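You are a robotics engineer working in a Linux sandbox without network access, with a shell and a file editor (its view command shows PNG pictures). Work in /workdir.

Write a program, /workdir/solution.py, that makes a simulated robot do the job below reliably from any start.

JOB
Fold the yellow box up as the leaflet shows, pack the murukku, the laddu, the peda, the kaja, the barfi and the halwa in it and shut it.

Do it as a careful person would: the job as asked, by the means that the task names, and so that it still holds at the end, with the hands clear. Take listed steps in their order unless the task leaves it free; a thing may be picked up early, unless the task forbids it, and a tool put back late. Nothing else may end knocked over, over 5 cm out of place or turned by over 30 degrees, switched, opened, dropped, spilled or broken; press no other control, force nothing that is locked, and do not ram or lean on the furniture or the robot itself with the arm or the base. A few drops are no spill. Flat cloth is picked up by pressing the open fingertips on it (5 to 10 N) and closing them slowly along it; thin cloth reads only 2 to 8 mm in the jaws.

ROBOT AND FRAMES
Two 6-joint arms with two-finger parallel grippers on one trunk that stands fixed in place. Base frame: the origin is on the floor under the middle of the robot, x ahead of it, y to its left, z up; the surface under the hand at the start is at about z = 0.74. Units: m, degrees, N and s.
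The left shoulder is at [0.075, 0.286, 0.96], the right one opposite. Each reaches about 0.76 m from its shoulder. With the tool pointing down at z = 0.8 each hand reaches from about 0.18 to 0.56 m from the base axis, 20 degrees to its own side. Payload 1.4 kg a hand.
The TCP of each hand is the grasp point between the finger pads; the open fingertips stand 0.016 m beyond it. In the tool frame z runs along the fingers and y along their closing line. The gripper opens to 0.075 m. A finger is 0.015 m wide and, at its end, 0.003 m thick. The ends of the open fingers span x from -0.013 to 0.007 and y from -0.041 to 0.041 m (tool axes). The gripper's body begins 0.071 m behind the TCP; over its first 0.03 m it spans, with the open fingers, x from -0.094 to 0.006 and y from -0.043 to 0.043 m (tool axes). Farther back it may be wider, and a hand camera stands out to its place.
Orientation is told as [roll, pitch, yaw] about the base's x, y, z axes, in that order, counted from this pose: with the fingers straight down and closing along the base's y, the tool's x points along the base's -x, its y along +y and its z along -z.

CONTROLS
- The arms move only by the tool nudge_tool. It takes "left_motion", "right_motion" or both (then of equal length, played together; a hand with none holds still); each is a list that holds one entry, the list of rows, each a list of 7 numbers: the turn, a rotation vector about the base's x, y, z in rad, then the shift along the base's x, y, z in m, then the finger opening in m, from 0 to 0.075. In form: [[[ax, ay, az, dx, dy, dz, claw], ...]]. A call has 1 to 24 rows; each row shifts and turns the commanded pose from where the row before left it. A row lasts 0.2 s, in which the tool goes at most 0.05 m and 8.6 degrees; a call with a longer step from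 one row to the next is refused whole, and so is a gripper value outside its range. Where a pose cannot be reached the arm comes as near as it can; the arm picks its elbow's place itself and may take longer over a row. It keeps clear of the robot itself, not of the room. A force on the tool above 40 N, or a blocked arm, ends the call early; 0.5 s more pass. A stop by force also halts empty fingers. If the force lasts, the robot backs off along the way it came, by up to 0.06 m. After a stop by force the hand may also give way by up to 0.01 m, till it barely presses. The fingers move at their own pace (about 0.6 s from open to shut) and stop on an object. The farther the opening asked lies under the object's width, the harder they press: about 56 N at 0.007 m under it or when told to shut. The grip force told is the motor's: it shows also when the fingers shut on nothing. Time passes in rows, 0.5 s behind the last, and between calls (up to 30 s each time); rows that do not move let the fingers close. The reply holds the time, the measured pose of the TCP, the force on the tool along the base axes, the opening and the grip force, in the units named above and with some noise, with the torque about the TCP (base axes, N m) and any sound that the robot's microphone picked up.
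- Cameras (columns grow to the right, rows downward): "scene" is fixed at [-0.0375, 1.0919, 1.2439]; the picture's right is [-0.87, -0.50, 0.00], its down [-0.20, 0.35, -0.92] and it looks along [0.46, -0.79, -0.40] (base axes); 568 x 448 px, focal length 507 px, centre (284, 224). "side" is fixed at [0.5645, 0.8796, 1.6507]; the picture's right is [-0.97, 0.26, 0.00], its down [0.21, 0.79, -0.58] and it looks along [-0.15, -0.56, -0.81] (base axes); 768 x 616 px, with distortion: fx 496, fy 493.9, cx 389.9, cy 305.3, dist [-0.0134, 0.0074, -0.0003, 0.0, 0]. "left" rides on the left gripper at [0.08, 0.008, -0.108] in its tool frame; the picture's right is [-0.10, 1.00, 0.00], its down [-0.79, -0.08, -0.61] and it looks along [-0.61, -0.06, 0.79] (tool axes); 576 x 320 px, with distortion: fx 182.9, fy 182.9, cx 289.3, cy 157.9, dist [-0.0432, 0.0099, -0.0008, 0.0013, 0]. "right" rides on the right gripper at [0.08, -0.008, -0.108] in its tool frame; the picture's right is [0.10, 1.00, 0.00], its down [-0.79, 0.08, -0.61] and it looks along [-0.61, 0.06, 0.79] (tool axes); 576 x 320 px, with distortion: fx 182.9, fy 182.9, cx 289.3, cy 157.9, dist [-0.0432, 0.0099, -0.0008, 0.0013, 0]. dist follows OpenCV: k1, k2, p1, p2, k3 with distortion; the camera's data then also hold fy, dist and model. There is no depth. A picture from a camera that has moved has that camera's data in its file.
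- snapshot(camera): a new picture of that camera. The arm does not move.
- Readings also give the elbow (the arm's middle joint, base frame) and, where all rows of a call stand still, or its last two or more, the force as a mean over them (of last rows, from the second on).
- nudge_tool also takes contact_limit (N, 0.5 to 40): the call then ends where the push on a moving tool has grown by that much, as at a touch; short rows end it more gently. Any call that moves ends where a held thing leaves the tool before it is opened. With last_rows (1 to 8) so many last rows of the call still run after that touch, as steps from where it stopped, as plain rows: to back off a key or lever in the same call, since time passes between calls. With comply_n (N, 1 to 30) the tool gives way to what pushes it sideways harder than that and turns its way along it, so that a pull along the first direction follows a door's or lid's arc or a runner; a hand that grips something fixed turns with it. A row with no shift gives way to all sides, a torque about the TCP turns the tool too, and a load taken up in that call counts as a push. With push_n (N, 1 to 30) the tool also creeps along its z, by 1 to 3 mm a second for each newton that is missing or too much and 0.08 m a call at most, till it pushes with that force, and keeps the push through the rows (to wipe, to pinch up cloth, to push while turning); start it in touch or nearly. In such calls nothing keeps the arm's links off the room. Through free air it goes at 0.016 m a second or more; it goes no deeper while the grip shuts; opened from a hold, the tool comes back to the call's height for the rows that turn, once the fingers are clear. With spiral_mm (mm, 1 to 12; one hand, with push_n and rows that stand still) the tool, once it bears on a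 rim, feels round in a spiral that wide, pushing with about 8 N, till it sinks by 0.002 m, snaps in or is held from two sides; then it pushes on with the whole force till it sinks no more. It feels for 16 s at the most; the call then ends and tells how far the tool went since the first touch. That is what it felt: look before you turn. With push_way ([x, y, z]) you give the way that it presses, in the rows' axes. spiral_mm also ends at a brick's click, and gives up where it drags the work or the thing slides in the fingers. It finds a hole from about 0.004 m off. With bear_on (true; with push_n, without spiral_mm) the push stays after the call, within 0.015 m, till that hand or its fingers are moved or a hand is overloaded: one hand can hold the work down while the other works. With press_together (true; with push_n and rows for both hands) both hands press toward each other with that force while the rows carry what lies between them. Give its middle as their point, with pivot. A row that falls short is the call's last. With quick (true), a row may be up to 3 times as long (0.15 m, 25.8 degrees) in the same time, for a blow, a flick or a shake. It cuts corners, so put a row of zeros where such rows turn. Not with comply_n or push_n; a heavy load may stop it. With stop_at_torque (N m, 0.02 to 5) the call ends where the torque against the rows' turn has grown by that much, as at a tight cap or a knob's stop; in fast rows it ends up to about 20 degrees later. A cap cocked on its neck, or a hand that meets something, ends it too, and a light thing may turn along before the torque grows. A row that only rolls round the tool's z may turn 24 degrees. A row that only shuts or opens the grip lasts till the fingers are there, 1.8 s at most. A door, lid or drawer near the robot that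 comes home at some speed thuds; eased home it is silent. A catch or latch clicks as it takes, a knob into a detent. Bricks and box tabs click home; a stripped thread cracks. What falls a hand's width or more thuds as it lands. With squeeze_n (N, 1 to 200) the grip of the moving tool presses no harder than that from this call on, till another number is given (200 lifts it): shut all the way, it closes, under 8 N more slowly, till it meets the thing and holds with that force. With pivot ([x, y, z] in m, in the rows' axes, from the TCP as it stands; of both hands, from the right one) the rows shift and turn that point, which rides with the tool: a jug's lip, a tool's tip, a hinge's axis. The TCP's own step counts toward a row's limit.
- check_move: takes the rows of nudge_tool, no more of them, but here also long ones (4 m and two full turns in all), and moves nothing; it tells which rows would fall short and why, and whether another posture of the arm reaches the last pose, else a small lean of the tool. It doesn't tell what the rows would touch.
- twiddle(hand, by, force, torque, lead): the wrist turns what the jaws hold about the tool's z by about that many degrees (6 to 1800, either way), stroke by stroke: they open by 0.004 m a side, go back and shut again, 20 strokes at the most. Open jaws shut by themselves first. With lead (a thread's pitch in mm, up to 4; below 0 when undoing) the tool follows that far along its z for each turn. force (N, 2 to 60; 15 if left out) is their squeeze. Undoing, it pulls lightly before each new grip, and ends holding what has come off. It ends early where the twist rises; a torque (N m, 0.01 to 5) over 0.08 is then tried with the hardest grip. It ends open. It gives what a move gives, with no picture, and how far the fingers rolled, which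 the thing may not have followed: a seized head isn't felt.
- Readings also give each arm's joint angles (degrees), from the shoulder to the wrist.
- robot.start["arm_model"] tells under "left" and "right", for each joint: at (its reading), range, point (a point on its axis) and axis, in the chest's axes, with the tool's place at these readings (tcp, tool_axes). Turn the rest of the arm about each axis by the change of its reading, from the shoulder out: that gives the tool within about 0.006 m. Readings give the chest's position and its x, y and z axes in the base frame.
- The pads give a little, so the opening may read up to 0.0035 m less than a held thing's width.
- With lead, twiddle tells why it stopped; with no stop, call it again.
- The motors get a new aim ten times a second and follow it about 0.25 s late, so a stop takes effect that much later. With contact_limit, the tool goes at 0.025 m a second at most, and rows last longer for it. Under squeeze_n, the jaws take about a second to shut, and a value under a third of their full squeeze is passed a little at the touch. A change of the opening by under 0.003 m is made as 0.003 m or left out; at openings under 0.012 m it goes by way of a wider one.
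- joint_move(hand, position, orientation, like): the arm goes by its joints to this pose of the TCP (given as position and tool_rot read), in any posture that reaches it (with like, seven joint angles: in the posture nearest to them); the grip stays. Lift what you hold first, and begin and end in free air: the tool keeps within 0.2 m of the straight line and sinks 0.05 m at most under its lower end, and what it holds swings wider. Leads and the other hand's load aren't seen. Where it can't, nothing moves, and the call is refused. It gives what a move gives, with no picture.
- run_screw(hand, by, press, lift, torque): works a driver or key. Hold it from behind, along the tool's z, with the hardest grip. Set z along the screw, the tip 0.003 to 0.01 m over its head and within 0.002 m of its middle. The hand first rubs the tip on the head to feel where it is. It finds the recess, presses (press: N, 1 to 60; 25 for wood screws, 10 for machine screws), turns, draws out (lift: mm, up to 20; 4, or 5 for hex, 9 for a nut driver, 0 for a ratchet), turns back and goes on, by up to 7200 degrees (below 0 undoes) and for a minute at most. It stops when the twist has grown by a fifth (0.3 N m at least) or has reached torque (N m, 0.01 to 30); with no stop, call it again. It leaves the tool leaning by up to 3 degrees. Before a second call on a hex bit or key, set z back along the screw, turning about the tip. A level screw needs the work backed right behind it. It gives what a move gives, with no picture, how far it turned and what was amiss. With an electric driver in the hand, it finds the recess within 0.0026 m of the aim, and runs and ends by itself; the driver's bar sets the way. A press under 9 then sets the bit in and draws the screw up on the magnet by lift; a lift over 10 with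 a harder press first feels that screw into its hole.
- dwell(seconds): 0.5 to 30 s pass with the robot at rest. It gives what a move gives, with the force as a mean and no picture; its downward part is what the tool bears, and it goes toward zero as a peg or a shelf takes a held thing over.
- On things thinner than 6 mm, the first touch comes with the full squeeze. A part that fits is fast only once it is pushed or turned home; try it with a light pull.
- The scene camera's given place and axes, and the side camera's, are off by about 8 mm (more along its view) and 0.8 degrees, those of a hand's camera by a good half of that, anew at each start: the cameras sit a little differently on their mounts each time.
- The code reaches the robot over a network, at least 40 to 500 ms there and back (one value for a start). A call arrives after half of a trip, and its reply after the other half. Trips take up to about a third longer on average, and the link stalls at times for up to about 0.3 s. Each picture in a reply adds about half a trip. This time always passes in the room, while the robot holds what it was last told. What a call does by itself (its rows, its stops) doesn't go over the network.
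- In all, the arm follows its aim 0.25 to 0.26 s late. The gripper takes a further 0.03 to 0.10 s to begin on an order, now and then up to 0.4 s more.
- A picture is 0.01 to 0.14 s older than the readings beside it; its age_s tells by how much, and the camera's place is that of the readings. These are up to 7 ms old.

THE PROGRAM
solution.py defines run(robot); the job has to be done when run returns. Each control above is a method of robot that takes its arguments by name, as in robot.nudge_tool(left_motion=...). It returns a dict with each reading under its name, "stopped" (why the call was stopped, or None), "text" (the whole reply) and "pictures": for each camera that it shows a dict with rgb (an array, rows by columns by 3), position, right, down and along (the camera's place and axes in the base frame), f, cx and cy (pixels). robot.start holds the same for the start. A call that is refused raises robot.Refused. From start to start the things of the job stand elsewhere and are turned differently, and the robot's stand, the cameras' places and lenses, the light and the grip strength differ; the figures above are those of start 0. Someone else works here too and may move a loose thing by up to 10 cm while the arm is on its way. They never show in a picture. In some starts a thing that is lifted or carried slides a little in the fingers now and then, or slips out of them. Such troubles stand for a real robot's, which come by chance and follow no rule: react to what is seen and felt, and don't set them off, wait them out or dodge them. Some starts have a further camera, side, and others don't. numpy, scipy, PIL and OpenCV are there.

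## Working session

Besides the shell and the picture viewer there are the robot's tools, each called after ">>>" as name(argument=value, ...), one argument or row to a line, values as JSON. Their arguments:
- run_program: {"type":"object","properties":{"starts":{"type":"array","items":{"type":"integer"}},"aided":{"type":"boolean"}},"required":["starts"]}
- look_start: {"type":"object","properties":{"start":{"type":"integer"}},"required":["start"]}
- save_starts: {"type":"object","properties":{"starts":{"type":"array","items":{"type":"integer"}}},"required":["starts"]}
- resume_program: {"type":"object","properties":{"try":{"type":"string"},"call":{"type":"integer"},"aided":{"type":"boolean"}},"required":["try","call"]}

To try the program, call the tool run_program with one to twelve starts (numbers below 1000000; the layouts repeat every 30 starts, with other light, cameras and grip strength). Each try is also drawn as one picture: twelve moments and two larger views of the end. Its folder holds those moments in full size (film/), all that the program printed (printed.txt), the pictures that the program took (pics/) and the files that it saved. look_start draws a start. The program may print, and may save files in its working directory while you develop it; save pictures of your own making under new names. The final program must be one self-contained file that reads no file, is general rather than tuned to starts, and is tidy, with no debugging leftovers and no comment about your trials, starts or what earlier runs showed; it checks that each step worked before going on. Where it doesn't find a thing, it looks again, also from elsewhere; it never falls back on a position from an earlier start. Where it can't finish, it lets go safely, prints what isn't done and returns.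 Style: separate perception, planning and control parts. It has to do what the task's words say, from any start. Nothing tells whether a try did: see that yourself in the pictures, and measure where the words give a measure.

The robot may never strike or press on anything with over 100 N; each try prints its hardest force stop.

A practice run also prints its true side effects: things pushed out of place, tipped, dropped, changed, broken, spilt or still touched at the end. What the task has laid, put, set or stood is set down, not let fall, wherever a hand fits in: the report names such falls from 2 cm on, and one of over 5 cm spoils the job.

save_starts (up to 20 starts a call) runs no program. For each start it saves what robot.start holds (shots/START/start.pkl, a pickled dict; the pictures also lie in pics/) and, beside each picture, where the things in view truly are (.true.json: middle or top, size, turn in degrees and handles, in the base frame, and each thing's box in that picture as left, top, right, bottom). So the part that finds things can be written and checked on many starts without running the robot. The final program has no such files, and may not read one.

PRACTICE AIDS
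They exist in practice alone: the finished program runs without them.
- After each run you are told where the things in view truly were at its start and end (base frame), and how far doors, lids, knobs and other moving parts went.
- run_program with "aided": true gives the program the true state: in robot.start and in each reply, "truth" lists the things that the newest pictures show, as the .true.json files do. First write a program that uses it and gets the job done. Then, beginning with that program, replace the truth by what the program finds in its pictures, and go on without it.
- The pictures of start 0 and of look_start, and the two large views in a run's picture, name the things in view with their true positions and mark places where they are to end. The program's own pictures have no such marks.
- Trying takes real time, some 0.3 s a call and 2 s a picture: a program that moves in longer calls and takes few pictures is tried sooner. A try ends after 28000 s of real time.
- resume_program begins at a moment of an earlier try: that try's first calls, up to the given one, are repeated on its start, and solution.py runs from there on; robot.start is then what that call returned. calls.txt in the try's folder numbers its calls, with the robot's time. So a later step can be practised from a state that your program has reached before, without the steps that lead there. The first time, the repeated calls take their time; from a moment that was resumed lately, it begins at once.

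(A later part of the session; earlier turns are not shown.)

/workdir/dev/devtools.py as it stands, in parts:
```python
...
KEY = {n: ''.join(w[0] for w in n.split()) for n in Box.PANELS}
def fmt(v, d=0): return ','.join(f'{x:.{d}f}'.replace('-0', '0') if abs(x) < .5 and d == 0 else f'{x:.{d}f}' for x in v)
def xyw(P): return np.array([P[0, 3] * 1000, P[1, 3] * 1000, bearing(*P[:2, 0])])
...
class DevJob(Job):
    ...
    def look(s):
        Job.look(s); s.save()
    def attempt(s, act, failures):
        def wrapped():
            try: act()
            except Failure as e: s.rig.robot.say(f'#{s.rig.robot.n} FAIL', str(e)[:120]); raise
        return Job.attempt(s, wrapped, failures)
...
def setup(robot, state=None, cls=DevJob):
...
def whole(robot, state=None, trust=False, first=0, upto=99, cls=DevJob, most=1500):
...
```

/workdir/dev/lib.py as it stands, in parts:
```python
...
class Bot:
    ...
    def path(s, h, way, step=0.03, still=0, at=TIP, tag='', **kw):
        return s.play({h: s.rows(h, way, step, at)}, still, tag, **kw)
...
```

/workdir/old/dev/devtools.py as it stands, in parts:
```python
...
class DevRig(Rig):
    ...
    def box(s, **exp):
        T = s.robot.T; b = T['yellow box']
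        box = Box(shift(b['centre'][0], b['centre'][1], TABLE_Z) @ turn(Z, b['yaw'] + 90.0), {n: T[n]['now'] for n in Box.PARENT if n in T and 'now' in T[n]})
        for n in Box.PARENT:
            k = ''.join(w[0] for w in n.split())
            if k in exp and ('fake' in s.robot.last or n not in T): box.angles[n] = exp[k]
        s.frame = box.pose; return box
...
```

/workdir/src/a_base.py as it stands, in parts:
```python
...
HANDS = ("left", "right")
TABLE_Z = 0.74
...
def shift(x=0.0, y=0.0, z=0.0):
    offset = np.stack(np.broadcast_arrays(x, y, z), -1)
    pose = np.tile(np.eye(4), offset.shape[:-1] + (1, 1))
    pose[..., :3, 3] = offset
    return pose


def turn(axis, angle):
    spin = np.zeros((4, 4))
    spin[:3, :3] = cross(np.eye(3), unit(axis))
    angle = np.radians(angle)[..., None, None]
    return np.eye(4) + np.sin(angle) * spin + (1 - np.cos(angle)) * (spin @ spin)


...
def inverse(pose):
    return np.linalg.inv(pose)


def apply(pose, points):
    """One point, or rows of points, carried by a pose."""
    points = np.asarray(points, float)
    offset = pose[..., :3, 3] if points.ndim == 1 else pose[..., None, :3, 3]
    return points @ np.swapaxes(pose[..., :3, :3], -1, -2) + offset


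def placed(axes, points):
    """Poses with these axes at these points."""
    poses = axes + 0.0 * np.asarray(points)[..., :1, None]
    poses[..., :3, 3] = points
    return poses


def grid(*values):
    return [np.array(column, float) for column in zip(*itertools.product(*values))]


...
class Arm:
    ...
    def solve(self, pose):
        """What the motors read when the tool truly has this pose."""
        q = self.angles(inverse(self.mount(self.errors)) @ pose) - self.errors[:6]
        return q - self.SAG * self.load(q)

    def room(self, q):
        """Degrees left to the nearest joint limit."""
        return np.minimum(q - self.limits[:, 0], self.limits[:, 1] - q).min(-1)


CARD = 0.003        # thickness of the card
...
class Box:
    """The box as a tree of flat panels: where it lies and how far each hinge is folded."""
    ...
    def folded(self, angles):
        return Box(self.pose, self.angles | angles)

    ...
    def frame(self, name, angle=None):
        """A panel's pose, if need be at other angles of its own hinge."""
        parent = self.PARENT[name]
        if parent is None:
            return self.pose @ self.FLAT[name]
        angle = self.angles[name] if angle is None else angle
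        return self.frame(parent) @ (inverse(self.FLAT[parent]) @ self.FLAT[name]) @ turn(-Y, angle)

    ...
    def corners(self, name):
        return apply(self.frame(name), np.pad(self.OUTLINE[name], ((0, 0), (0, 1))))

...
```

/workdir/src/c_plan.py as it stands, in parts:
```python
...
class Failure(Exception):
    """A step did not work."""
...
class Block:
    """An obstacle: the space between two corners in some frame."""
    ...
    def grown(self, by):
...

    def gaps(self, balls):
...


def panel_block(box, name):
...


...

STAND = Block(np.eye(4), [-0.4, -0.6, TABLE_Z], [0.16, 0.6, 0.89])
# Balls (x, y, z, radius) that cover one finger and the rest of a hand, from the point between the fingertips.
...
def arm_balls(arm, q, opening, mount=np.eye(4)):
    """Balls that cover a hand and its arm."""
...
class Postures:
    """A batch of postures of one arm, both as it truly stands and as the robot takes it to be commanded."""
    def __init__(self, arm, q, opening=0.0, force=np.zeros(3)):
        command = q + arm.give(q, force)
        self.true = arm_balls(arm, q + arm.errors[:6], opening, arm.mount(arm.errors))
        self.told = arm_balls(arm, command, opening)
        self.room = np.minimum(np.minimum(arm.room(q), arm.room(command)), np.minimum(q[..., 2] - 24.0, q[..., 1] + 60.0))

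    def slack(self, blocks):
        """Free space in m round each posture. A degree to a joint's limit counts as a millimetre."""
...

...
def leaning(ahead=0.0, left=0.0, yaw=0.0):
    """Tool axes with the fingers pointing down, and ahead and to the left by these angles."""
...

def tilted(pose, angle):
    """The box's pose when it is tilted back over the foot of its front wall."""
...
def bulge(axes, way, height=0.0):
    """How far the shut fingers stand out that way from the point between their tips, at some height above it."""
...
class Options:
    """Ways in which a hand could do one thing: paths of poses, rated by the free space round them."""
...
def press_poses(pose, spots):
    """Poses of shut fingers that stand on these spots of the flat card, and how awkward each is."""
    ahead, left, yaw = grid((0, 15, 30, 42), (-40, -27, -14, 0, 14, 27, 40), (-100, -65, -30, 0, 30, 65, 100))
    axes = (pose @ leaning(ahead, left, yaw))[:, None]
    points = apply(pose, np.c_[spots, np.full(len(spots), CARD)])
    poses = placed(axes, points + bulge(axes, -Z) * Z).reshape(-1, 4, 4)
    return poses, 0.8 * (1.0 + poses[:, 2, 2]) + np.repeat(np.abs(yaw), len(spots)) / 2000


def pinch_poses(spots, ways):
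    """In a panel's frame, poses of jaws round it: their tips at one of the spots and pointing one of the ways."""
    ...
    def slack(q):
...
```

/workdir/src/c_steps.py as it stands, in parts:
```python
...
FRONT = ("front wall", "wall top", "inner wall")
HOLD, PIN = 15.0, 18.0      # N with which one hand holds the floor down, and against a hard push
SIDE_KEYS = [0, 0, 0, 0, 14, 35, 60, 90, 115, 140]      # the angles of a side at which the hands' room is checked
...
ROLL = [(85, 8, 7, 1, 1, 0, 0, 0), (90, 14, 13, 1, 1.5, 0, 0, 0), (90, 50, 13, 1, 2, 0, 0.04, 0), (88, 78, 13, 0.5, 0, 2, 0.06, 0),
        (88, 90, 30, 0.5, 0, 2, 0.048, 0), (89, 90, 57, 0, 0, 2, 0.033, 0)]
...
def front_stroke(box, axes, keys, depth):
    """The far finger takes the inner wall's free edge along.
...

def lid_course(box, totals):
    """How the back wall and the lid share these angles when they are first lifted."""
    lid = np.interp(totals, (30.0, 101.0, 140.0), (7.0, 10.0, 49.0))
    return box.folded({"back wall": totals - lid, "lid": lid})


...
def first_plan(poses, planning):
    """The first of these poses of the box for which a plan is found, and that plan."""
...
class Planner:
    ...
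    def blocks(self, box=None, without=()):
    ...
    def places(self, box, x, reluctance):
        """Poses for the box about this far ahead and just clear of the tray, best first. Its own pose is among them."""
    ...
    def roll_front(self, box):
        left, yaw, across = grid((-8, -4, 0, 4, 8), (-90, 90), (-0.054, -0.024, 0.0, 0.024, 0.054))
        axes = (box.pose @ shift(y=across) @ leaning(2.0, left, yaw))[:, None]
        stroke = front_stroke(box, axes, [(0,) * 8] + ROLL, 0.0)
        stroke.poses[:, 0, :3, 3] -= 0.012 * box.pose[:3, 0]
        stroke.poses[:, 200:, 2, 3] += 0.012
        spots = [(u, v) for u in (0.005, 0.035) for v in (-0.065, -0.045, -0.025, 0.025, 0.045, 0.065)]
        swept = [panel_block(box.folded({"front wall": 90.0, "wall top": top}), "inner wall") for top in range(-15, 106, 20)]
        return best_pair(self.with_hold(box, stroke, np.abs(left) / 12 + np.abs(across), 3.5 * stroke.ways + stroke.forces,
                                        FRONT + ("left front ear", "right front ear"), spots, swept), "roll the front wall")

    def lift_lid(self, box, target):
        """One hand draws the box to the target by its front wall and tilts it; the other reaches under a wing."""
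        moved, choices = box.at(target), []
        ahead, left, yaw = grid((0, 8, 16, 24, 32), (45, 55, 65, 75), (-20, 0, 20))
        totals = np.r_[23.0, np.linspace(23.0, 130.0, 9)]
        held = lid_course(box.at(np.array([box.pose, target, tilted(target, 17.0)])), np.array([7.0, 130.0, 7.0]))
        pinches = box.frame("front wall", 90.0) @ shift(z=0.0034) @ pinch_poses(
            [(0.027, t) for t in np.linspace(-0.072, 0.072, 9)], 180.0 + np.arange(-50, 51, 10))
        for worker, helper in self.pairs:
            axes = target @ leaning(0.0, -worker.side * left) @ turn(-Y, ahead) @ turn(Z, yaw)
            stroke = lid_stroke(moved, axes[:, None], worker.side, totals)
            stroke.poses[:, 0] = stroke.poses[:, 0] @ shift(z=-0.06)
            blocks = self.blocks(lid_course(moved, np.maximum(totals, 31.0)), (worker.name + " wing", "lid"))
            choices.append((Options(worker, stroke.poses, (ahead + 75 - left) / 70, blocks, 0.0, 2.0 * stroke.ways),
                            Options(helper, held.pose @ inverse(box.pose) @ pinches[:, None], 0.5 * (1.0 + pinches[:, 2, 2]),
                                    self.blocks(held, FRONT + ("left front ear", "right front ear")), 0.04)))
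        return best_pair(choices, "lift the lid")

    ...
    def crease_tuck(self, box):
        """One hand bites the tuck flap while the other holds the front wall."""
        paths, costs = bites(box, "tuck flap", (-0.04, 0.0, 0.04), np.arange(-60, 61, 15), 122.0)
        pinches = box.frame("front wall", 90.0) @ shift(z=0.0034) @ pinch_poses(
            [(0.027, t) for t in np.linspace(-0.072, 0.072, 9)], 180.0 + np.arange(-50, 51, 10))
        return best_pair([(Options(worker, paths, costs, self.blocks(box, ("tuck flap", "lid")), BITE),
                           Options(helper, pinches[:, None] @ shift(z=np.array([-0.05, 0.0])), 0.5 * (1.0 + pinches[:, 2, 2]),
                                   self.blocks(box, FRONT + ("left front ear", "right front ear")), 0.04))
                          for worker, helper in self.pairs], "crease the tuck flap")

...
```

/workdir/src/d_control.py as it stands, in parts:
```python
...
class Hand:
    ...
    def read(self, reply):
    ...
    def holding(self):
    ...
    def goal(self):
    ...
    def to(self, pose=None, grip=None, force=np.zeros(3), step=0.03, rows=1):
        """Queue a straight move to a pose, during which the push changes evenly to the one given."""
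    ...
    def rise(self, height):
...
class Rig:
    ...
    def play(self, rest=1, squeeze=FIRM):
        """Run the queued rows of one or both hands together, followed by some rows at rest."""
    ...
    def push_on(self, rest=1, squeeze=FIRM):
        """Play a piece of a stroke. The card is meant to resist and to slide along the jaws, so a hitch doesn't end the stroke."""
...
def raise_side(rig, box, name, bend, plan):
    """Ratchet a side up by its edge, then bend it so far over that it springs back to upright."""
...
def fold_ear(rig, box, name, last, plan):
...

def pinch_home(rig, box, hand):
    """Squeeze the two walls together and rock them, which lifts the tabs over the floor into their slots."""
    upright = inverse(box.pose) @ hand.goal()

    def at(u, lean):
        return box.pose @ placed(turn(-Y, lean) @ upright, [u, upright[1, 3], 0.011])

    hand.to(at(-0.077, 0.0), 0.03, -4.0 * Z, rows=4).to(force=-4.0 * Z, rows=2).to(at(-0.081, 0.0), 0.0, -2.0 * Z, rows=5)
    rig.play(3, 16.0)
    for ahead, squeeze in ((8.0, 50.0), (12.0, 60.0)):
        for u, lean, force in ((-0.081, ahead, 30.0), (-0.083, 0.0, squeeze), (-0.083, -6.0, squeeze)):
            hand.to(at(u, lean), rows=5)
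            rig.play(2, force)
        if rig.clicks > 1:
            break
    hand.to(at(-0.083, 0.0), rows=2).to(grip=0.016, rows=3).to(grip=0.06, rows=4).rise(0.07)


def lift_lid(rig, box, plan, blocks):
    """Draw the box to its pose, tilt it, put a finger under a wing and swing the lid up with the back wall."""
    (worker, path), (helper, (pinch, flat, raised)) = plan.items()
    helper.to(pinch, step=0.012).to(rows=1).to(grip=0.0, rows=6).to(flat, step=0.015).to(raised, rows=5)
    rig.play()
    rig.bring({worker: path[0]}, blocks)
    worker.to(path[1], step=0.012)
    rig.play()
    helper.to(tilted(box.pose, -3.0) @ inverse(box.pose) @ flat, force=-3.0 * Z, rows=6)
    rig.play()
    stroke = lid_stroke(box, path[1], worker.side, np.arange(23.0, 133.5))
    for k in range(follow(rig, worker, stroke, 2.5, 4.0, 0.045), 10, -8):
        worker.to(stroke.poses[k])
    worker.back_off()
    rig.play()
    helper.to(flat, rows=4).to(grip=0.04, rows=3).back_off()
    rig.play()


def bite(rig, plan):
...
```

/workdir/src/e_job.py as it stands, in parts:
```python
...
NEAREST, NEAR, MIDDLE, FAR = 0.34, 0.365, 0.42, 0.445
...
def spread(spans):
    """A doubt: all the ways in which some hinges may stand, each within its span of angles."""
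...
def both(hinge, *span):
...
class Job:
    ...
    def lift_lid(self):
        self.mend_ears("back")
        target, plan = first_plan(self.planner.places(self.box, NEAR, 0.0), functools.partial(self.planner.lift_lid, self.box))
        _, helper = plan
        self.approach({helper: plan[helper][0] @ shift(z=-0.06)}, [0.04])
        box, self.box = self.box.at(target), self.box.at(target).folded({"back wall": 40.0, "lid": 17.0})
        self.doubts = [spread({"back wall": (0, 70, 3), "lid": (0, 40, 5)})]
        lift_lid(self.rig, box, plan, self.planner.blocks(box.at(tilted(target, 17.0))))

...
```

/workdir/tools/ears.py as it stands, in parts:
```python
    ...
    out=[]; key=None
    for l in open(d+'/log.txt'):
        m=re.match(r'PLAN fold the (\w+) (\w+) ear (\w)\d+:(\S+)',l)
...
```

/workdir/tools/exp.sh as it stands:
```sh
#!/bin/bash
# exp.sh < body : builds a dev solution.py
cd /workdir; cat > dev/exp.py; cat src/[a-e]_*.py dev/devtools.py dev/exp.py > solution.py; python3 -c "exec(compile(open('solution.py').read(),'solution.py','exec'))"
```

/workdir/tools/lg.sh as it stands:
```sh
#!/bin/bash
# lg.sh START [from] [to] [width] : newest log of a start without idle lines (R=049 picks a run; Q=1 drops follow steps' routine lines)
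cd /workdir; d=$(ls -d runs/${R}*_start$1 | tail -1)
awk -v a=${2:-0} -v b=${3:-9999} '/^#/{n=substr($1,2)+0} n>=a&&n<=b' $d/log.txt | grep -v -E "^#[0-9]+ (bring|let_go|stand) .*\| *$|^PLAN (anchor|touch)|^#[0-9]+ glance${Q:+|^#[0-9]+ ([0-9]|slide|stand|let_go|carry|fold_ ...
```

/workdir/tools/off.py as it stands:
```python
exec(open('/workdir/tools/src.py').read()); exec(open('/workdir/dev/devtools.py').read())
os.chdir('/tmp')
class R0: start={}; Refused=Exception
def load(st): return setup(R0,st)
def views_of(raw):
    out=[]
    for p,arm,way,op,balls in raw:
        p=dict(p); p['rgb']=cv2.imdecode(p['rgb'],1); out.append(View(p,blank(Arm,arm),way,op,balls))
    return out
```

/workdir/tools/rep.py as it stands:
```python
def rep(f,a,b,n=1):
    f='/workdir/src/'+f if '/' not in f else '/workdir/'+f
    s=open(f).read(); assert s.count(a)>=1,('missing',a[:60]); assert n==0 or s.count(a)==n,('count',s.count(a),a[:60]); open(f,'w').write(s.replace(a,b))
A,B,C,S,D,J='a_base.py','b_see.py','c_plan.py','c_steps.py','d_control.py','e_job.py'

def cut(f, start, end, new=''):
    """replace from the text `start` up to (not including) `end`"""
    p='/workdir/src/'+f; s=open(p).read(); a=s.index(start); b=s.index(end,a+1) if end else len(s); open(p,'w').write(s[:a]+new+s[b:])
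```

```bash
cd /workdir; python3 - <<'E'
exec(open('/workdir/tools/off.py').read())
job,rig=load('070_start26/state346.pkl'); box=job.box; P=job.planner
target=P.places(box,NEAR,0.0)[0]
held = lid_course(box.at(np.array([box.pose, target, tilted(target, 17.0)])), np.array([7.0, 130.0, 7.0]))
ts=np.linspace(-0.072, 0.072, 9); ways=180.0 + np.arange(-40, 41, 10)
pinches = box.frame("front wall", 90.0) @ shift(z=0.0034) @ pinch_poses([(0.027, t) for t in ts], ways)
spot,way,flip=grid(ts,ways,(0,180))
names=[n for n in Box.PANELS if n not in FRONT + ("left front ear", "right front ear") and held.corners(n)[..., 2].max() > TABLE_Z + 0.01]
h=rig.hands[0]
po=Postures(h.arm,h.arm.solve(held.pose @ inverse(box.pose) @ pinches[:, None]),0.04)
G={KEY[m]:panel_block(held,m).gaps(po.true).min((1,2)) for m in names}; G['room']=(po.room.min(1)-3)/1000; G['bare']=po.slack([]).min(1)+1e-6
for f in (0,180):
    print('flip',f,ways)
    for t in ts:
        print(f'{t:6.3f}',' '.join(f"{min(G,key=lambda k:G[k][n]):>4}{min(G[k][n] for k in G)*1000:4.0f}" for n in np.flatnonzero((flip==f)&(abs(spot-t)<1e-6))))
E
```

```text
flip 0 [140. 150. 160. 170. 180. 190. 200. 210. 220.]
-0.072   ls   0   tf  -9   tf -12   tf -16   tf -26   tf -37   tf -22   rw -12   tf -14
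-0.054   tf  -2   tf -12   tf -12   tf -17   tf -27   tf -35    l -14   rw -10   rs   3
-0.036   tf -16   tf -13   tf -13   tf -19   tf -29   tf -34   rw -10   rw  -1   rs  -3
-0.018   tf -17   tf -13   tf -14   tf -19   tf -30   tf -18   rw  -9   rs  -3   rs  -8
 0.000   tf -18   tf -13   tf -14   tf -20   tf -29   rw  -3   rw  -2   rs  -2 room  -9
 0.018   tf -18   tf -13   tf -14   tf -21   tf -12   rw  -1   rs  12   rs  -0 room -21
 0.036   tf -18   tf -13   tf -14   tf -19   tf   4   rw   9   rs   5   rs  -5 room -25
 0.054   tf -18   tf -13   tf -14   tf  -4   tf   6   rs   8   rs   0 room -19 room -25
 0.072   tf -17   tf -12   tf -11   tf   5   rs   3   rs  -2   rs  -4 room -19 room -28
flip 180 [140. 150. 160. 170. 180. 190. 200. 210. 220.]
-0.072   ls  -5   ls  -3   ls  -5   lw  -6   tf -19   tf -22   tf -31   tf -31 room -36
-0.054   ls  -7   ls  -5   lw -18   tf -14   tf -20   tf -24   tf -33 room -30 room -38
-0.036   ls  -7   lw -21   lw -17   tf -23   tf -22   tf -26   tf -35 room -32 room -40
-0.018   lw -12   lw -31   tf -25   tf -24   tf -23   tf -28   tf -37 room -34 room -42
 0.000   lw -23   lw -28   tf -30   tf -25   tf -25   tf -29   tf -38 room -36 room -44
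 0.018   lw -24   tf -37   tf -31   tf -26   tf -26   tf -31   tf -37 room -38 room -45
 0.036    l -24   tf -36   tf -32   tf -27   tf -27   tf -32 room -32 room -39 room -46
 0.054   tf -30   tf -36   tf -33   tf -29   tf -29   tf -33 room -34 room -41 room -48
 0.072   tf -29   tf -35   tf -34   tf -30   tf -30 room -29 room -36 room -42 room -49
```

```bash
cd /workdir; cp -r src old/ctx15; python3 - <<'E'
exec(open('/workdir/tools/rep.py').read())
rep(C,"self.true = arm_balls(arm, q + arm.errors[:6], opening,","self.true = arm_balls(arm, q + arm.errors[:6] + arm.SAG * arm.load(q), opening,")
rep(C,"""STAND = Block(""",'''def side_blocks(box, margin):
    return [panel_block(box, hand + " side").grown(margin) for hand in HANDS]


STAND = Block(''')
rep(S,"""        spots = [(u, v) for u in (0.005, 0.035) for v in (-0.065, -0.045, -0.025, 0.025, 0.045, 0.065)]
        swept = [panel_block(box.folded({"front wall": 90.0, "wall top": top}), "inner wall") for top in range(-15, 106, 20)]
""","""        spots = [(u, v) for u in (0.005, 0.025, 0.045) for v in (-0.055, -0.035, -0.015, 0.015, 0.035, 0.055)]
        swept = [panel_block(box.folded({"front wall": 90.0, "wall top": top}), "inner wall").grown(0.008) for top in range(-15, 106, 15)]
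""")
rep(S,"""spots, swept), "roll the front wall")""","""spots, swept + side_blocks(box, 0.009)), "roll the front wall")""")
rep(S,"""        held = lid_course(box.at(np.array([box.pose, target, tilted(target, 17.0)])), np.array([7.0, 130.0, 7.0]))
        pinches = box.frame("front wall", 90.0) @ shift(z=0.0034) @ pinch_poses(
            [(0.027, t) for t in np.linspace(-0.072, 0.072, 9)], 180.0 + np.arange(-50, 51, 10))
""","""        held = lid_course(box.at(np.array([box.pose, target, tilted(target, 17.0)])), np.array([7.0, 128.0, 7.0]))
        pinches = front_pinches(box)
""")
rep(S,"""self.blocks(held, FRONT + ("left front ear", "right front ear")), 0.04)))""","""self.blocks(held, FRONT + FRONT_EARS) + side_blocks(held, 0.004), 0.04)))""")
rep(S,"""        pinches = box.frame("front wall", 90.0) @ shift(z=0.0034) @ pinch_poses(
            [(0.027, t) for t in np.linspace(-0.072, 0.072, 9)], 180.0 + np.arange(-50, 51, 10))
""","""        pinches = front_pinches(box)
""")
rep(S,"""self.blocks(box, FRONT + ("left front ear", "right front ear")), 0.04))""","""self.blocks(box, FRONT + FRONT_EARS) + side_blocks(box, 0.004), 0.04))""")
rep(S,"""FRONT + ("left front ear", "right front ear")""","FRONT + FRONT_EARS")
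rep(S,"""HOLD, PIN =""","""FRONT_EARS = ("left front ear", "right front ear")
HOLD, PIN =""")
rep(S,"""def lid_course(""",'''def front_pinches(box):
    """Poses of jaws that hold the finished front wall from above."""
    spots = [(r, t) for r in (0.027, 0.033) for t in np.linspace(-0.072, 0.072, 13)]
    return box.frame("front wall", 90.0) @ shift(z=0.0034) @ pinch_poses(spots, 180.0 + np.arange(-42, 43, 7))


def lid_course(''')
E
cat > tools/plans.py <<'E'
# plans.py WHAT RUN.. : plans the step anew from the last state saved before it
exec(open('/workdir/tools/off.py').read())
import glob
what=sys.argv[1]
MARK={'roll':'PLAN roll the','lid':'PLAN lift the lid','tuck':'PLAN crease the tuck','wings':'PLAN crease the wings','lower':'PLAN lower the','tuckin':'PLAN tuck the','tip':'PLAN tip the','rs':'PLAN raise the right','ls':'PLAN raise the left','rfe':'PLAN fold the right front','lfe':'PLAN fold the left front','rbe':'PLAN fold the right back','lbe':'PLAN fold the left back','pack':'PLAN pack','press':'PLAN press'}
NAME={v:k for k,v in KEY.items()}
for w in what.split(','):
  print('=====',w)
  for d in sorted(sum((glob.glob(f'/workdir/runs/{r}'+('' if '_' in r else '_start*')) for r in sys.argv[2:]),[])):
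    n=None
    for l in open(d+'/log.txt'):
        m=re.match(r'#(\d+) (LOOK|DONE find)',l)
        if m: n=m.group(1)
        if l.startswith(MARK[w]): break
    else: continue
    if not os.path.exists(f'{d}/state{n}.pkl'): continue
    job,rig=load(f'{d[14:]}/state{n}.pkl'); P,box=job.planner,job.box; said=[]; note=lambda *a: said.append(' '.join(map(str,a[1:])))
    x,f,rel={'roll':(FAR,P.roll_front,1.8),'lid':(NEAR,lambda b:P.lift_lid(box,b.pose),0),'tuck':(NEAREST,P.crease_tuck,3),'wings':(NEAREST,P.crease_wings,1.8),'lower':(NEAREST,P.lower_lid,3),'tuckin':(NEAREST,P.tuck_in,4),'tip':(FAR,P.tip_over,1.8),'press':(NEAREST,P.press_lid,20),
      'rs':(NEAR,lambda b:P.raise_side(b,NAME[w]),1.8),'ls':(NEAR,lambda b:P.raise_side(b,NAME[w]),1.8)}.get(w) or (MIDDLE if 'f' in w else NEAR,lambda b:P.fold_ear(b,NAME[w],162.),1.8)
    places=P.places(box,x,rel); t0=time.time()
    try: pose,plan=first_plan(places,lambda p:f(box.at(p))); k=[p is pose for p in places].index(True); res=f"{k}{'*' if pose is box.pose else ' '} {fmt(xyw(pose))} {said[-1]}"
    except Failure: res='NONE'
    print(d[14:].replace('start',''),res,'| was',' '.join(l.split()[-4:]),f'{time.time()-t0:.0f}s',flush=True)
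E
(python3 tools/plans.py roll 067 070 > /tmp/a.txt 2>&1 &  python3 tools/plans.py lid,tuck 067 070 > /tmp/b.txt 2>&1; wait); cat /tmp/a.txt /tmp/b.txt
```

```text
===== roll
067_10 NONE | was l28:0.93 r1142:0.53 gap 33 25s
067_12 0* 463,28,-1 l24:0.95 r860:0.34 gap 18 | was l24:0.95 r1063:0.81 gap 19 3s
067_14 0* 467,11,0 l24:0.95 r860:0.35 gap 14 | was l24:0.95 r475:0.73 gap 20 3s
067_15 0* 451,31,0 l24:0.80 r860:0.36 gap 22 | was r25:0.95 l21:0.78 gap 19 3s
067_16 0* 446,89,-2 l24:0.83 r860:0.36 gap 27 | was l24:0.83 r1063:0.85 gap 21 2s
067_17 0  445,76,0 l24:0.80 r715:0.30 gap 23 | was l24:0.80 r475:0.76 gap 27 2s
067_18 NONE | was l28:0.82 r1142:0.52 gap 30 25s
067_19 1  445,176,0 l29:0.66 r1615:0.61 gap 28 | was l29:0.66 r1075:0.86 gap 33 2s
067_4 0* 455,187,-1 l28:0.98 r1742:0.46 gap 24 | was l28:0.98 r1160:0.75 gap 27 1s
067_6 0* 465,169,-2 l29:0.70 r1742:0.43 gap 36 | was l24:0.95 r1148:0.64 gap 30 1s
067_8 0* 450,17,13 r25:0.75 l160:0.73 gap 12 | was l24:0.43 r572:0.65 gap 20 2s
067_9 0* 458,146,2 l24:0.95 r854:0.32 gap 26 | was l24:0.95 r1063:0.87 gap 22 1s
070_19 0* 445,177,-4 l28:0.89 r1742:0.47 gap 27 | was l28:0.89 r1063:0.86 gap 32 1s
070_20 NONE | was l28:0.98 r1142:0.53 gap 35 25s
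070_21 0* 450,77,-4 l24:0.54 r733:0.71 gap 14 | was l24:0.54 r469:0.82 gap 22 2s
070_22 0* 451,132,0 l24:0.93 r854:0.37 gap 26 | was l24:0.89 r469:0.84 gap 25 1s
070_23 0* 451,20,-1 l24:0.95 r860:0.35 gap 14 | was l24:0.95 r1063:0.81 gap 15 3s
070_25 0* 456,72,-1 l24:0.95 r860:0.34 gap 26 | was l24:0.95 r1063:0.82 gap 24 1s
070_26 0* 454,76,0 l24:0.95 r860:0.35 gap 12 | was l24:0.95 r1148:0.59 gap 24 2s
070_27 0* 463,178,-1 l28:0.81 r1742:0.46 gap 24 | was l24:0.95 r1148:0.64 gap 30 1s
070_28 0  445,184,0 l29:0.66 r1742:0.46 gap 43 | was l29:0.66 r1075:0.81 gap 25 1s
070_29 0  445,180,0 l29:0.72 r1615:0.63 gap 23 | was l28:0.83 r1063:0.85 gap 24 1s
070_4 0* 452,179,-2 l28:0.98 r1742:0.46 gap 25 | was l28:0.98 r1063:0.87 gap 29 1s
===== lid
067_10 0  365,248,0 r32:0.49 l351:0.32 gap 69 | was r32:0.49 l11:0.27 gap 66 1s
067_12 0  365,28,0 r19:0.71 l484:0.12 gap 3 | was r19:0.74 l22:0.31 gap 157 2s
067_14 0  365,16,0 r12:0.35 l634:0.82 gap 29 | was r15:0.47 l184:0.59 gap 32 1s
067_15 0  365,36,0 r16:-0.18 l608:0.27 gap 1 | was r15:0.48 l22:0.18 gap 151 1s
067_16 0  365,88,0 r19:0.74 l634:0.82 gap 37 | was r19:0.74 l184:0.57 gap 34 0s
067_17 0  365,76,0 r19:0.74 l634:0.82 gap 23 | was r19:0.74 l184:0.57 gap 21 0s
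067_18 0  365,232,0 r38:-0.10 l351:0.35 gap 85 | was r38:0.18 l11:0.23 gap 86 1s
067_19 1  365,156,10 r49:-0.09 l584:0.78 gap 1 | was r37:0.23 l22:0.15 gap 161 1s
067_4 2  365,208,0 r28:0.23 l351:0.33 gap 77 | was r40:0.36 l11:0.21 gap 75 2s
067_6 1  365,152,10 r43:0.09 l534:0.66 gap 2 | was r22:0.66 l22:0.28 gap 130 2s
067_9 0  365,132,0 r16:0.34 l534:0.30 gap 8 | was r25:0.34 l142:0.51 gap 0 1s
070_19 0  365,180,0 r28:-0.35 l634:0.39 gap 0 | was r26:0.26 l22:0.32 gap 168 1s
070_22 1  365,108,10 r37:-0.28 l658:0.66 gap 9 | was l56:0.29 r175:0.48 gap 137 2s
070_23 1  365,8,10 r40:0.34 l608:0.79 gap 15 | was r20:0.74 l22:0.25 gap 142 3s
070_25 0  365,76,0 r15:0.25 l634:0.82 gap 37 | was r15:0.36 l164:0.61 gap 25 1s
070_26 0  365,88,0 r12:0.30 l364:0.28 gap 137 | was r15:0.48 l2:-0.00 gap 139 1s
070_27 1  365,160,10 r49:-0.13 l584:0.78 gap 3 | was r52:-0.09 l142:0.51 gap 4 1s
070_28 0  365,192,0 r37:0.09 l342:0.05 gap 143 | was r52:0.02 l142:0.51 gap 4 1s
070_29 1  365,152,10 r43:0.10 l634:0.82 gap 16 | was r20:0.74 l22:0.07 gap 154 2s
070_4 2  365,208,0 r37:0.23 l351:0.30 gap 77 | was r40:0.32 l11:0.21 gap 75 2s
===== tuck
067_10 0* 332,203,-4 l136:0.03 r279:0.97 gap 28 | was l136:0.03 r169:0.97 gap 30 1s
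067_12 0* 340,-2,-3 l152:0.17 r663:1.00 gap 34 | was l152:0.17 r187:1.00 gap 34 0s
067_14 0* 341,-2,-3 l111:0.05 r273:1.00 gap 36 | was l111:0.12 r165:1.00 gap 42 0s
067_15 0* 339,-5,-2 r128:0.18 l350:1.00 gap 33 | was r128:0.18 l10:1.00 gap 32 1s
067_16 0* 340,52,-2 r141:0.22 l350:1.00 gap 40 | was r141:0.22 l10:1.00 gap 40 1s
067_17 0* 330,40,-1 r128:0.10 l36:1.00 gap 25 | was r98:0.12 l10:1.00 gap 72 1s
067_18 0* 338,197,-3 l94:0.01 r643:0.97 gap 28 | was l94:0.01 r149:0.93 gap 37 1s
067_19 0* 337,133,-4 r127:0.21 l38:1.00 gap 51 | was r127:0.21 l10:1.00 gap 57 1s
067_4 0* 337,150,-3 l136:0.03 r303:0.99 gap 27 | was l136:0.03 r189:0.99 gap 25 1s
067_6 0* 336,128,-2 l136:0.26 r303:0.99 gap 31 | was l136:0.26 r189:0.99 gap 29 0s
067_9 0* 333,91,3 l94:0.28 r301:1.00 gap 33 | was l94:0.28 r167:0.99 gap 37 1s
070_19 0* 336,131,-2 l136:0.20 r277:0.99 gap 28 | was l136:0.20 r189:0.99 gap 37 0s
070_22 0* 318,111,0 l148:0.27 r615:0.95 gap 28 | was l148:0.27 r189:0.95 gap 39 0s
070_23 0* 340,-9,-1 l166:0.14 r585:1.00 gap 31 | was l166:0.14 r143:1.00 gap 32 0s
070_25 0* 340,32,-3 r128:0.09 l12:1.00 gap 25 | was r98:0.12 l10:1.00 gap 74 1s
070_27 0* 335,148,0 l136:0.17 r277:0.99 gap 33 | was l136:0.17 r167:0.99 gap 26 0s
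070_28 0* 337,155,-1 l136:0.24 r303:0.99 gap 29 | was l136:0.24 r189:0.99 gap 28 0s
070_29 0* 329,156,-3 l136:0.27 r277:0.99 gap 29 | was l136:0.27 r189:0.99 gap 37 0s
070_4 0* 339,149,-4 r127:0.24 l38:1.00 gap 44 | was r127:0.24 l10:1.00 gap 50 1s
```

```bash
cd /workdir
python3 - <<'E'
exec(open('/workdir/tools/off.py').read())
job,rig=load('070_start20/state313.pkl'); P=job.planner; L,R=rig.hands
print([xyw(p).round().tolist() for p in P.places(job.box,FAR,0.0)[:12]])
for pose in [P.places(job.box,FAR,0.0)[k] for k in (0,1)]+[shift(0.43,0.27,TABLE_Z)@turn(Z,-10.)]:
    box=job.box.at(pose); print(xyw(pose))
    ahead,left,yaw,u,v=grid((0,8,15,22,30,38),(20,27,34,40,46),(0,15,30,48,65,82,100),(0.005,0.025,0.045),(-0.055,-0.04,-0.025,-0.01))
    axes=box.pose@leaning(ahead,left,yaw); poses=placed(axes,apply(box.pose,np.c_[u,v,0*u+CARD])+bulge(axes,-Z)*Z)
    po=Postures(R.arm,R.arm.solve(poses),0.0,-HOLD*Z)
    side=panel_block(box,'right side').gaps(po.true).min(-1)
    sw=np.min([panel_block(box.folded({"front wall": 90.0, "wall top": top}), "inner wall").gaps(po.true).min(-1) for top in range(-15, 106, 10)],0)
    rest=po.slack(P.blocks(box,('right side',)))
    m=np.minimum(np.minimum(side,sw),rest+0.008)
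    for k in np.argsort(-m)[:4]: print('  ',ahead[k],left[k],yaw[k],u[k],v[k],'side %.0f swept %.0f rest %.0f room %.0f'%(side[k]*1000,sw[k]*1000,rest[k]*1000,po.room[k]))
    left, yaw, across = grid((0,8,16,24,30), (-90, 90), (-0.054, -0.024, 0.0))
    axes = (box.pose @ shift(y=across) @ leaning(2.0, left, yaw))[:, None]
    stroke = front_stroke(box, axes, [(0,) * 8] + ROLL, 0.0); stroke.poses[:, 0, :3, 3] -= 0.012 * box.pose[:3, 0]; stroke.poses[:, 200:, 2, 3] += 0.012
    o=Options(R,stroke.poses,0*left,P.blocks(box,FRONT+FRONT_EARS),stroke.grips,3.5 * stroke.ways + stroke.forces)
    print('   worker R:',[(left[n],yaw[n],across[n],round(s,2)) for n,s in zip(o.numbers,o.scores)])
E
```

```text
[[445.0, 248.0, 0.0], [445.0, 272.0, 0.0], [430.0, 248.0, 0.0], [460.0, 248.0, 0.0], [445.0, 236.0, 10.0], [463.0, 241.0, -2.0], [445.0, 296.0, 0.0], [430.0, 272.0, 0.0], [460.0, 272.0, 0.0], [445.0, 260.0, 10.0], [415.0, 248.0, 0.0], [475.0, 248.0, 0.0]]
[445. 248.   0.]
   22.0 40.0 48.0 0.045 -0.025 side 10 swept 16 rest 4 room 7
   15.0 46.0 82.0 0.045 -0.025 side 10 swept 10 rest 2 room 15
   8.0 46.0 100.0 0.045 -0.025 side 9 swept 17 rest 1 room 4
   22.0 40.0 65.0 0.045 -0.025 side 15 swept 7 rest 5 room 8
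   worker R: [(30.0, 90.0, -0.054, 0.72)]
[445. 272.   0.]
   22.0 46.0 65.0 0.045 -0.025 side 8 swept 6 rest 2 room 5
   22.0 40.0 30.0 0.025 -0.025 side 5 swept 6 rest -0 room 3
   22.0 46.0 48.0 0.045 -0.025 side 5 swept 15 rest 1 room 4
   15.0 46.0 48.0 0.025 -0.025 side 4 swept 8 rest -4 room -1
   worker R: []
[430. 270. -10.]
   15.0 46.0 65.0 0.045 -0.01 side 11 swept 17 rest 2 room 5
   15.0 46.0 82.0 0.045 -0.01 side 19 swept 10 rest 5 room 8
   15.0 46.0 82.0 0.045 -0.025 side 10 swept 10 rest 13 room 21
   22.0 40.0 48.0 0.045 -0.025 side 10 swept 16 rest 10 room 13
   worker R: []
```

```bash
cd /workdir; python3 - <<'E'
exec(open('/workdir/tools/rep.py').read())
rep(C,"grid((0, 15, 30, 42), (-40, -27, -14, 0, 14, 27, 40), (-100, -65, -30, 0, 30, 65, 100))","grid((0, 12, 22, 32, 42), (-46, -38, -27, -14, 0, 14, 27, 38, 46), (-95, -68, -48, -28, 0, 28, 48, 68, 95))")
rep(S,'"inner wall").grown(0.008)','"inner wall").grown(0.006)')
rep(S,"side_blocks(box, 0.009)","side_blocks(box, 0.004)")
rep(S,"for u in (0.005, 0.025, 0.045) for v in (-0.055, -0.035, -0.015, 0.015, 0.035, 0.055)]","for u in (0.005, 0.025, 0.045) for v in (-0.055, -0.04, -0.025, -0.01, 0.01, 0.025, 0.04, 0.055)]")
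rep(S,"180.0 + np.arange(-42, 43, 7))","180.0 + np.arange(-56, 57, 7))")
E
(python3 tools/plans.py roll 067 070 > /tmp/a.txt 2>&1 &  python3 tools/plans.py lid 067 070 > /tmp/b.txt 2>&1; wait); cat /tmp/a.txt /tmp/b.txt | sed 's/| was.* \([0-9]*s\)$/\1/'
```

```text
===== roll
067_10 0  445,248,0 l28:0.93 r3578:0.16 gap 39 3s
067_12 0* 463,28,-1 l24:0.95 r3618:0.55 gap 25 4s
067_14 0* 467,11,0 r25:0.95 l261:0.70 gap 11 4s
067_15 0* 451,31,0 l24:0.80 r1675:0.58 gap 24 4s
067_16 0* 446,89,-2 l24:0.83 r1698:0.69 gap 28 3s
067_17 0  445,76,0 l24:0.80 r1675:0.58 gap 21 4s
067_18 1  445,232,0 l28:0.82 r5562:0.41 gap 18 6s
067_19 1  445,176,0 l29:0.66 r3643:0.78 gap 42 5s
067_4 0* 455,187,-1 l28:0.98 r3642:0.66 gap 30 3s
067_6 0* 465,169,-2 l24:0.95 r3618:0.55 gap 26 3s
067_8 0* 450,17,13 r25:0.75 l261:0.70 gap 29 4s
067_9 0* 458,146,2 l24:0.95 r3619:0.63 gap 23 3s
070_19 0* 445,177,-4 l28:0.89 r3643:0.78 gap 23 3s
070_20 1  445,248,0 l28:0.89 r3882:0.16 gap 39 5s
070_21 0* 450,77,-4 l24:0.54 r1699:0.76 gap 20 3s
070_22 0* 451,132,0 l24:0.93 r3619:0.63 gap 23 3s
070_23 0* 451,20,-1 r25:0.94 l20:0.70 gap 13 4s
070_25 0* 456,72,-1 l24:0.95 r1675:0.55 gap 27 3s
070_26 0* 454,76,0 l24:0.95 r3618:0.55 gap 17 3s
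070_27 0* 463,178,-1 l24:0.95 r3618:0.48 gap 31 3s
070_28 0  445,184,0 l29:0.66 r5345:0.56 gap 30 3s
070_29 0  445,180,0 l29:0.72 r3643:0.78 gap 39 3s
070_4 0* 452,179,-2 l28:0.98 r3643:0.64 gap 22 3s
===== lid
067_10 0  365,248,0 r32:0.49 l459:0.32 gap 69 1s
067_12 0  365,28,0 r19:0.71 l512:0.46 gap 150 1s
067_14 0  365,16,0 r12:0.35 l830:0.82 gap 29 1s
067_15 0  365,36,0 r24:0.26 l512:0.49 gap 149 1s
067_16 0  365,88,0 r19:0.74 l830:0.82 gap 37 1s
067_17 0  365,76,0 r19:0.74 l830:0.82 gap 23 1s
067_18 0  365,232,0 r38:-0.10 l459:0.35 gap 85 1s
067_19 0  365,184,0 r37:0.09 l478:-0.05 gap 166 1s
067_4 2  365,208,0 r28:0.23 l459:0.33 gap 77 2s
067_6 0  365,176,0 r31:0.53 l478:0.35 gap 139 1s
067_9 0  365,132,0 r19:0.38 l510:0.04 gap 172 1s
070_19 0  365,180,0 r37:0.09 l478:0.21 gap 175 1s
070_22 0  365,132,0 r24:0.26 l510:0.03 gap 163 1s
070_23 0  365,32,0 r19:0.74 l512:0.48 gap 135 1s
070_25 0  365,76,0 r15:0.25 l830:0.82 gap 37 1s
070_26 0  365,88,0 r12:0.30 l480:0.28 gap 137 1s
070_27 1  365,160,10 r49:-0.13 l764:0.78 gap 3 1s
070_28 0  365,192,0 r37:0.09 l450:0.05 gap 143 1s
070_29 1  365,152,10 r43:0.10 l830:0.82 gap 16 2s
070_4 2  365,208,0 r37:0.23 l459:0.30 gap 77 2s
```

```bash
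cd /workdir; python3 - <<'E'
exec(open('/workdir/tools/rep.py').read())
cut(D,"def pinch_home(","def lift_lid(",'''def pinch_home(rig, box, hand):
    """Squeeze the two walls together and rock them, which lifts the tabs over the floor. Then stroke them down into their slots."""
    upright = inverse(box.pose) @ hand.goal()

    def at(u, lean):
        return box.pose @ placed(turn(-Y, lean) @ upright, [u, upright[1, 3], 0.011])

    for ahead, firm, light in ((8.0, 50.0, 10.0), (12.0, 60.0, 15.0), (12.0, 60.0, 18.0)):
        hand.to(at(-0.077, 0.0), 0.03, -4.0 * Z, rows=4).to(force=-4.0 * Z, rows=2).to(at(-0.081, 0.0), 0.0, -2.0 * Z, rows=5)
        rig.push_on(3, 16.0)
        for u, lean, squeeze, push in ((-0.081, ahead, 30.0, 0.0), (-0.083, 0.0, firm, 0.0), (-0.083, -6.0, firm, 0.0), (-0.083, -2.0, light, light + 8.0)):
            if rig.clicks < 2:
                hand.to(at(u, lean), force=-push * Z, rows=5)
                rig.push_on(2, squeeze)
        if rig.clicks > 1:
            break
    hand.to(at(-0.083, 0.0), force=hand.push / 3, rows=2).to(grip=0.016, rows=3).to(grip=0.06, rows=4).rise(0.07)


def take_front(rig, hand, pinch):
    hand.to(pinch, step=0.012).to(rows=1).to(grip=0.0, rows=6)
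    rig.play()
    if not hand.holding():
        raise Failure("the jaws have missed the front wall")


''')
rep(D,"""    helper.to(pinch, step=0.012).to(rows=1).to(grip=0.0, rows=6).to(flat, step=0.015).to(raised, rows=5)
""","""    take_front(rig, helper, pinch)
    helper.to(flat, step=0.015).to(raised, rows=5)
""")
rep(D,"""    helper.to(pinch, step=0.012).to(rows=1).to(grip=0.0, rows=6)
    rig.play()
    bite(""","""    take_front(rig, helper, pinch)
    bite(""")
rep(J,"""        self.doubts = [spread({"back wall": (0, 70, 3), "lid": (0, 40, 5)})]
""","""        self.doubts = [spread({"back wall": (0, 70, 3), "lid": (0, 60, 5)}), *both(" back ear", 60, 110, 3)]
""")
E
tools/exp.sh <<'E'
def run(robot):
    job, rig = setup(robot, '070_start21/state402.pkl'); job.trust = True
    job.attempt(job.close_front, 0); job.look()
E
```

```text
(no output)
```

>>> resume_program(
  try="070_start21",
  call=402,
  aided=true,
)

```text
start 21: the program ran to its end; ended at 897 s after 35 calls; force stops 0; side effects: none; picture: runs/075_start21/film.png
truly, at the start (base frame, m): yellow box middle [0.395, 0.086, 0.741], turned -68.0 degrees; murukku middle [0.444, -0.145, 0.753], turned -105.0 degrees; yellow box inside top [0.397, 0.087, 0.743], turned -68.0 degrees; laddu middle [0.444, -0.235, 0.761], turned -98.0 degrees; peda middle [0.53, -0.145, 0.753], turned -91.0 degrees; kaja middle [0.53, -0.235, 0.753], turned -84.0 degrees; barfi middle [0.616, -0.145, 0.753], turned -77.0 degrees; halwa middle [0.616, -0.235, 0.754], turned -70.0 degrees; yellow box front wall middle [0.292, 0.043, 0.741], turned to -0.0 degrees (shut 90.0, open 0.0); yellow box wall top middle [0.265, 0.032, 0.741], turned to -0.0 degrees (shut 90.0, open 0.0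); yellow box inner wall middle [0.239, 0.022, 0.741], turned to -0.0 degrees (shut 90.0, open 0.0); yellow box left front ear middle [0.245, 0.156, 0.741], turned to -0.0 degrees (shut 90.0, open 0.0); yellow box right front ear middle [0.338, -0.07, 0.741], turned to -0.0 degrees (shut 90.0, open 0.0); yellow box left side middle [0.349, 0.199, 0.741], turned to 0.0 degrees (shut 90.0, open 0.0); dishcloth middle [0.456, -0.497, 0.759], its own corners [[0.414, -0.474, 0.741], [0.411, -0.553, 0.747], [0.553, -0.544, 0.742], [0.6, -0.422, 0.741]], 27% lying open; yellow box right side middle [0.442, -0.027, 0.741], turned to 0.0 degrees (shut 90.0, open 0.0)
truly, at the end (base frame, m): yellow box middle [0.459, 0.07, 0.742], turned -96.0 degrees; murukku middle [0.445, -0.144, 0.753], turned -104.0 degrees; yellow box inside top [0.461, 0.07, 0.743], turned -96.0 degrees; laddu middle [0.444, -0.235, 0.761], turned -98.0 degrees; peda middle [0.53, -0.145, 0.753], turned -91.0 degrees; kaja middle [0.53, -0.235, 0.753], turned -84.0 degrees; barfi middle [0.616, -0.145, 0.753], turned -77.0 degrees; halwa middle [0.616, -0.235, 0.754], turned -70.0 degrees; yellow box right side middle [0.449, -0.025, 0.767], turned to 91.5 degrees (shut 90.0, open 0.0); yellow box left side middle [0.469, 0.165, 0.767], turned to 91.5 degrees (shut 90.0, open 0.0); yellow box wall top middle [0.376, 0.079, 0.793], turned to 77.6 degrees (shut 90.0, open 0.0); yellow box left front ear middle [0.383, 0.145, 0.766], turned to 89.6 degrees (shut 90.0, open 0.0); yellow box right back ear middle [0.533, -0.006, 0.766], turned to 93.7 degrees (shut 90.0, open 0.0); yellow box right front ear middle [0.369, 0.013, 0.766], turned to 89.6 degrees (shut 90.0, open 0.0); yellow box inner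 wall middle [0.38, 0.078, 0.769], turned to 101.4 degrees (shut 90.0, open 0.0); yellow box left back ear middle [0.552, 0.128, 0.766], turned to 85.0 degrees (shut 90.0, open 0.0)
truly, parts that move: yellow box front wall turns from 90 (shut) to 0 (open) degrees: -0 at the start, -0 to 90.6 on the way, 89.6 at the end; yellow box wall top turns from 90 (shut) to 0 (open) degrees: -0 at the start, -0 to 79.9 on the way, 77.6 at the end; yellow box inner wall turns from 90 (shut) to 0 (open) degrees: -0 at the start, -0 to 110.5 on the way, 101.4 at the end; yellow box left front ear turns from 90 (shut) to 0 (open) degrees: -0 at the start, -69.7 to 171.5 on the way, 89.6 at the end; yellow box right front ear turns from 90 (shut) to 0 (open) degrees: -0 at the start, -74.6 to 158.2 on the way, 89.6 at the end; yellow box left side turns from 90 (shut) to 0 (open) degrees: 0 at the start, 0 to 158.4 on the way, 91.5 at the end; yellow box right side turns from 90 (shut) to 0 (open) degrees: 0 at the start, 0 to 160 on the way, 91.5 at the end; yellow box left back ear turns from 90 (shut) to 0 (open) degrees: 0 at the start, -69.7 to 160.5 on the way, 85 at the end
```

```bash
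cd /workdir; R=075 tools/lg.sh 21 0 999 170 | grep -v "bring\|glance"
```

```text
PLAN roll the front wall l24:0.72 r1699:0.80 gap 21
#407 stand r 45,-10,7 e -1,0,0 F 1,1,8 | 456,75,-5
#408 hold_down r 45,-10,7 e -1,1,1 F -1,0,15
#409 roll_front l -89,54,64 e 1,-1,1 F -2,0,1 r 45,-10,7 e -1,1,1 F -2,0,16
#410 14/81 t2.0 l -91,54,57 e -8,3,-4 F 0,-1,1 g37 | fw=50 iw=71 wt=50
#411 23/81 t0.9 l -78,54,50 e -3,4,-3 F 0,0,0 g51 | fw=66 iw=68 wt=48
#412 28/81 t1.2 l -66,54,49 e -5,3,-2 F -5,1,1 g42 | fw=81 iw=64 wt=46
#413 44/81 t2.1 l -67,54,40 e -2,2,-2 F -4,2,2 g42 | fw=84 iw=71 wt=51
#414 78/81 t1.7 l -74,54,24 e 2,0,1 F -2,0,3 g33 | fw=86 iw=87 wt=59
#415 81/81 t1.9 l -75,54,23 e 3,0,0 F 0,1,3 g32 | iw=88
#416 push_on l -81,54,11 e 0,-1,-4 F 4,-2,0 g9 | fw=90 iw=110 wt=70
LAG  [l lag 1.0,-2.0,1.4,-1.3,2.5,0.9 9mm 3.0deg]
#418 STOP push_on stopped in row 7 (left hand): the arm was blocked; the commanded pose is now the measured one | 455,77,-4 t2 bw=-2 iw=108
#419 push_on l -81,54,11 e -1,0,-3 F 7,0,-4 g13 r 45,-10,7 e -3,1,0 F -3,-1,17 | 454,77,-4 bw=0 wt=68
#420 push_on l -83,54,11 e -2,-1,-3 F 0,2,1 g8 | 453,77,-4 iw=109 wt=72
#421 push_on l -83,54,11 e -3,1,1 F -6,4,0 g9 | 453,77,-4 t1 bw=1 iw=107 wt=73
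#422 push_on l -83,54,11 e -3,-1,-6 F 2,-1,13 g9 | 453,77,-4 bw=0 iw=105 wt=75
#423 push_on l -81,54,11 e -3,1,-5 F 2,-1,0 g9 | iw=104 wt=76
LAG  [l lag 1.1,-1.9,1.2,-1.9,2.9,0.7 12mm 3.8deg]
#425 STOP push_on stopped in row 7 (left hand): the arm was blocked; the commanded pose is now the measured one | 450,79,-4 t5 bw=-2 wt=75
LAG  [l lag 1.1,-1.7,0.9,-1.8,2.9,-1.4 13mm 4.3deg]  [r lag -0.1,6.3,3.9,2.3,9.2,-2.5 104mm 14.8deg]
#427 STOP push_on stopped in row 6 (left hand): the arm was blocked; the commanded pose is now the measured one | 450,80,-4 t5 iw=103 ls=91 rs=91 wt=76
#428 push_on l -83,54,11 e 1,-1,1 F -2,2,0 g8 | 454,73,-6 t2 iw=101 rs=92 wt=80
PLAN heard click, click
#429 push_on l -83,54,11 e 7,-4,3 F -2,1,1 g8 | 460,69,-6 t2 bw=2
#430 roll_front l -83,54,81 e 5,0,1 F 0,0,-1 g60 r 37,-6,16 e 3,-5,-9 F -3,-2,19 | 459,69,-6 bw=0 wt=78
#431 let_go r 37,-6,76 e 3,-4,-11 F 1,-1,-2 | 459,70,-6
#437 LOOK 368/376 456,70,-6 e -3,0,0 lbe=83(-2) rbe=87(-6)
```

```bash
cd /workdir
tools/exp.sh <<'E'
def run(robot): whole(robot, most=1100, trust=True)
E
python3 tools/dry.py 24 2>&1 | tail -5
```

```text
Trying again: the jaws have missed the front wall
Trying again: the jaws have missed the front wall
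24 calls 341 t 784 cpu 70 365,236,0 420,224,0 365,224,0 460,224,0 340,184,0
```

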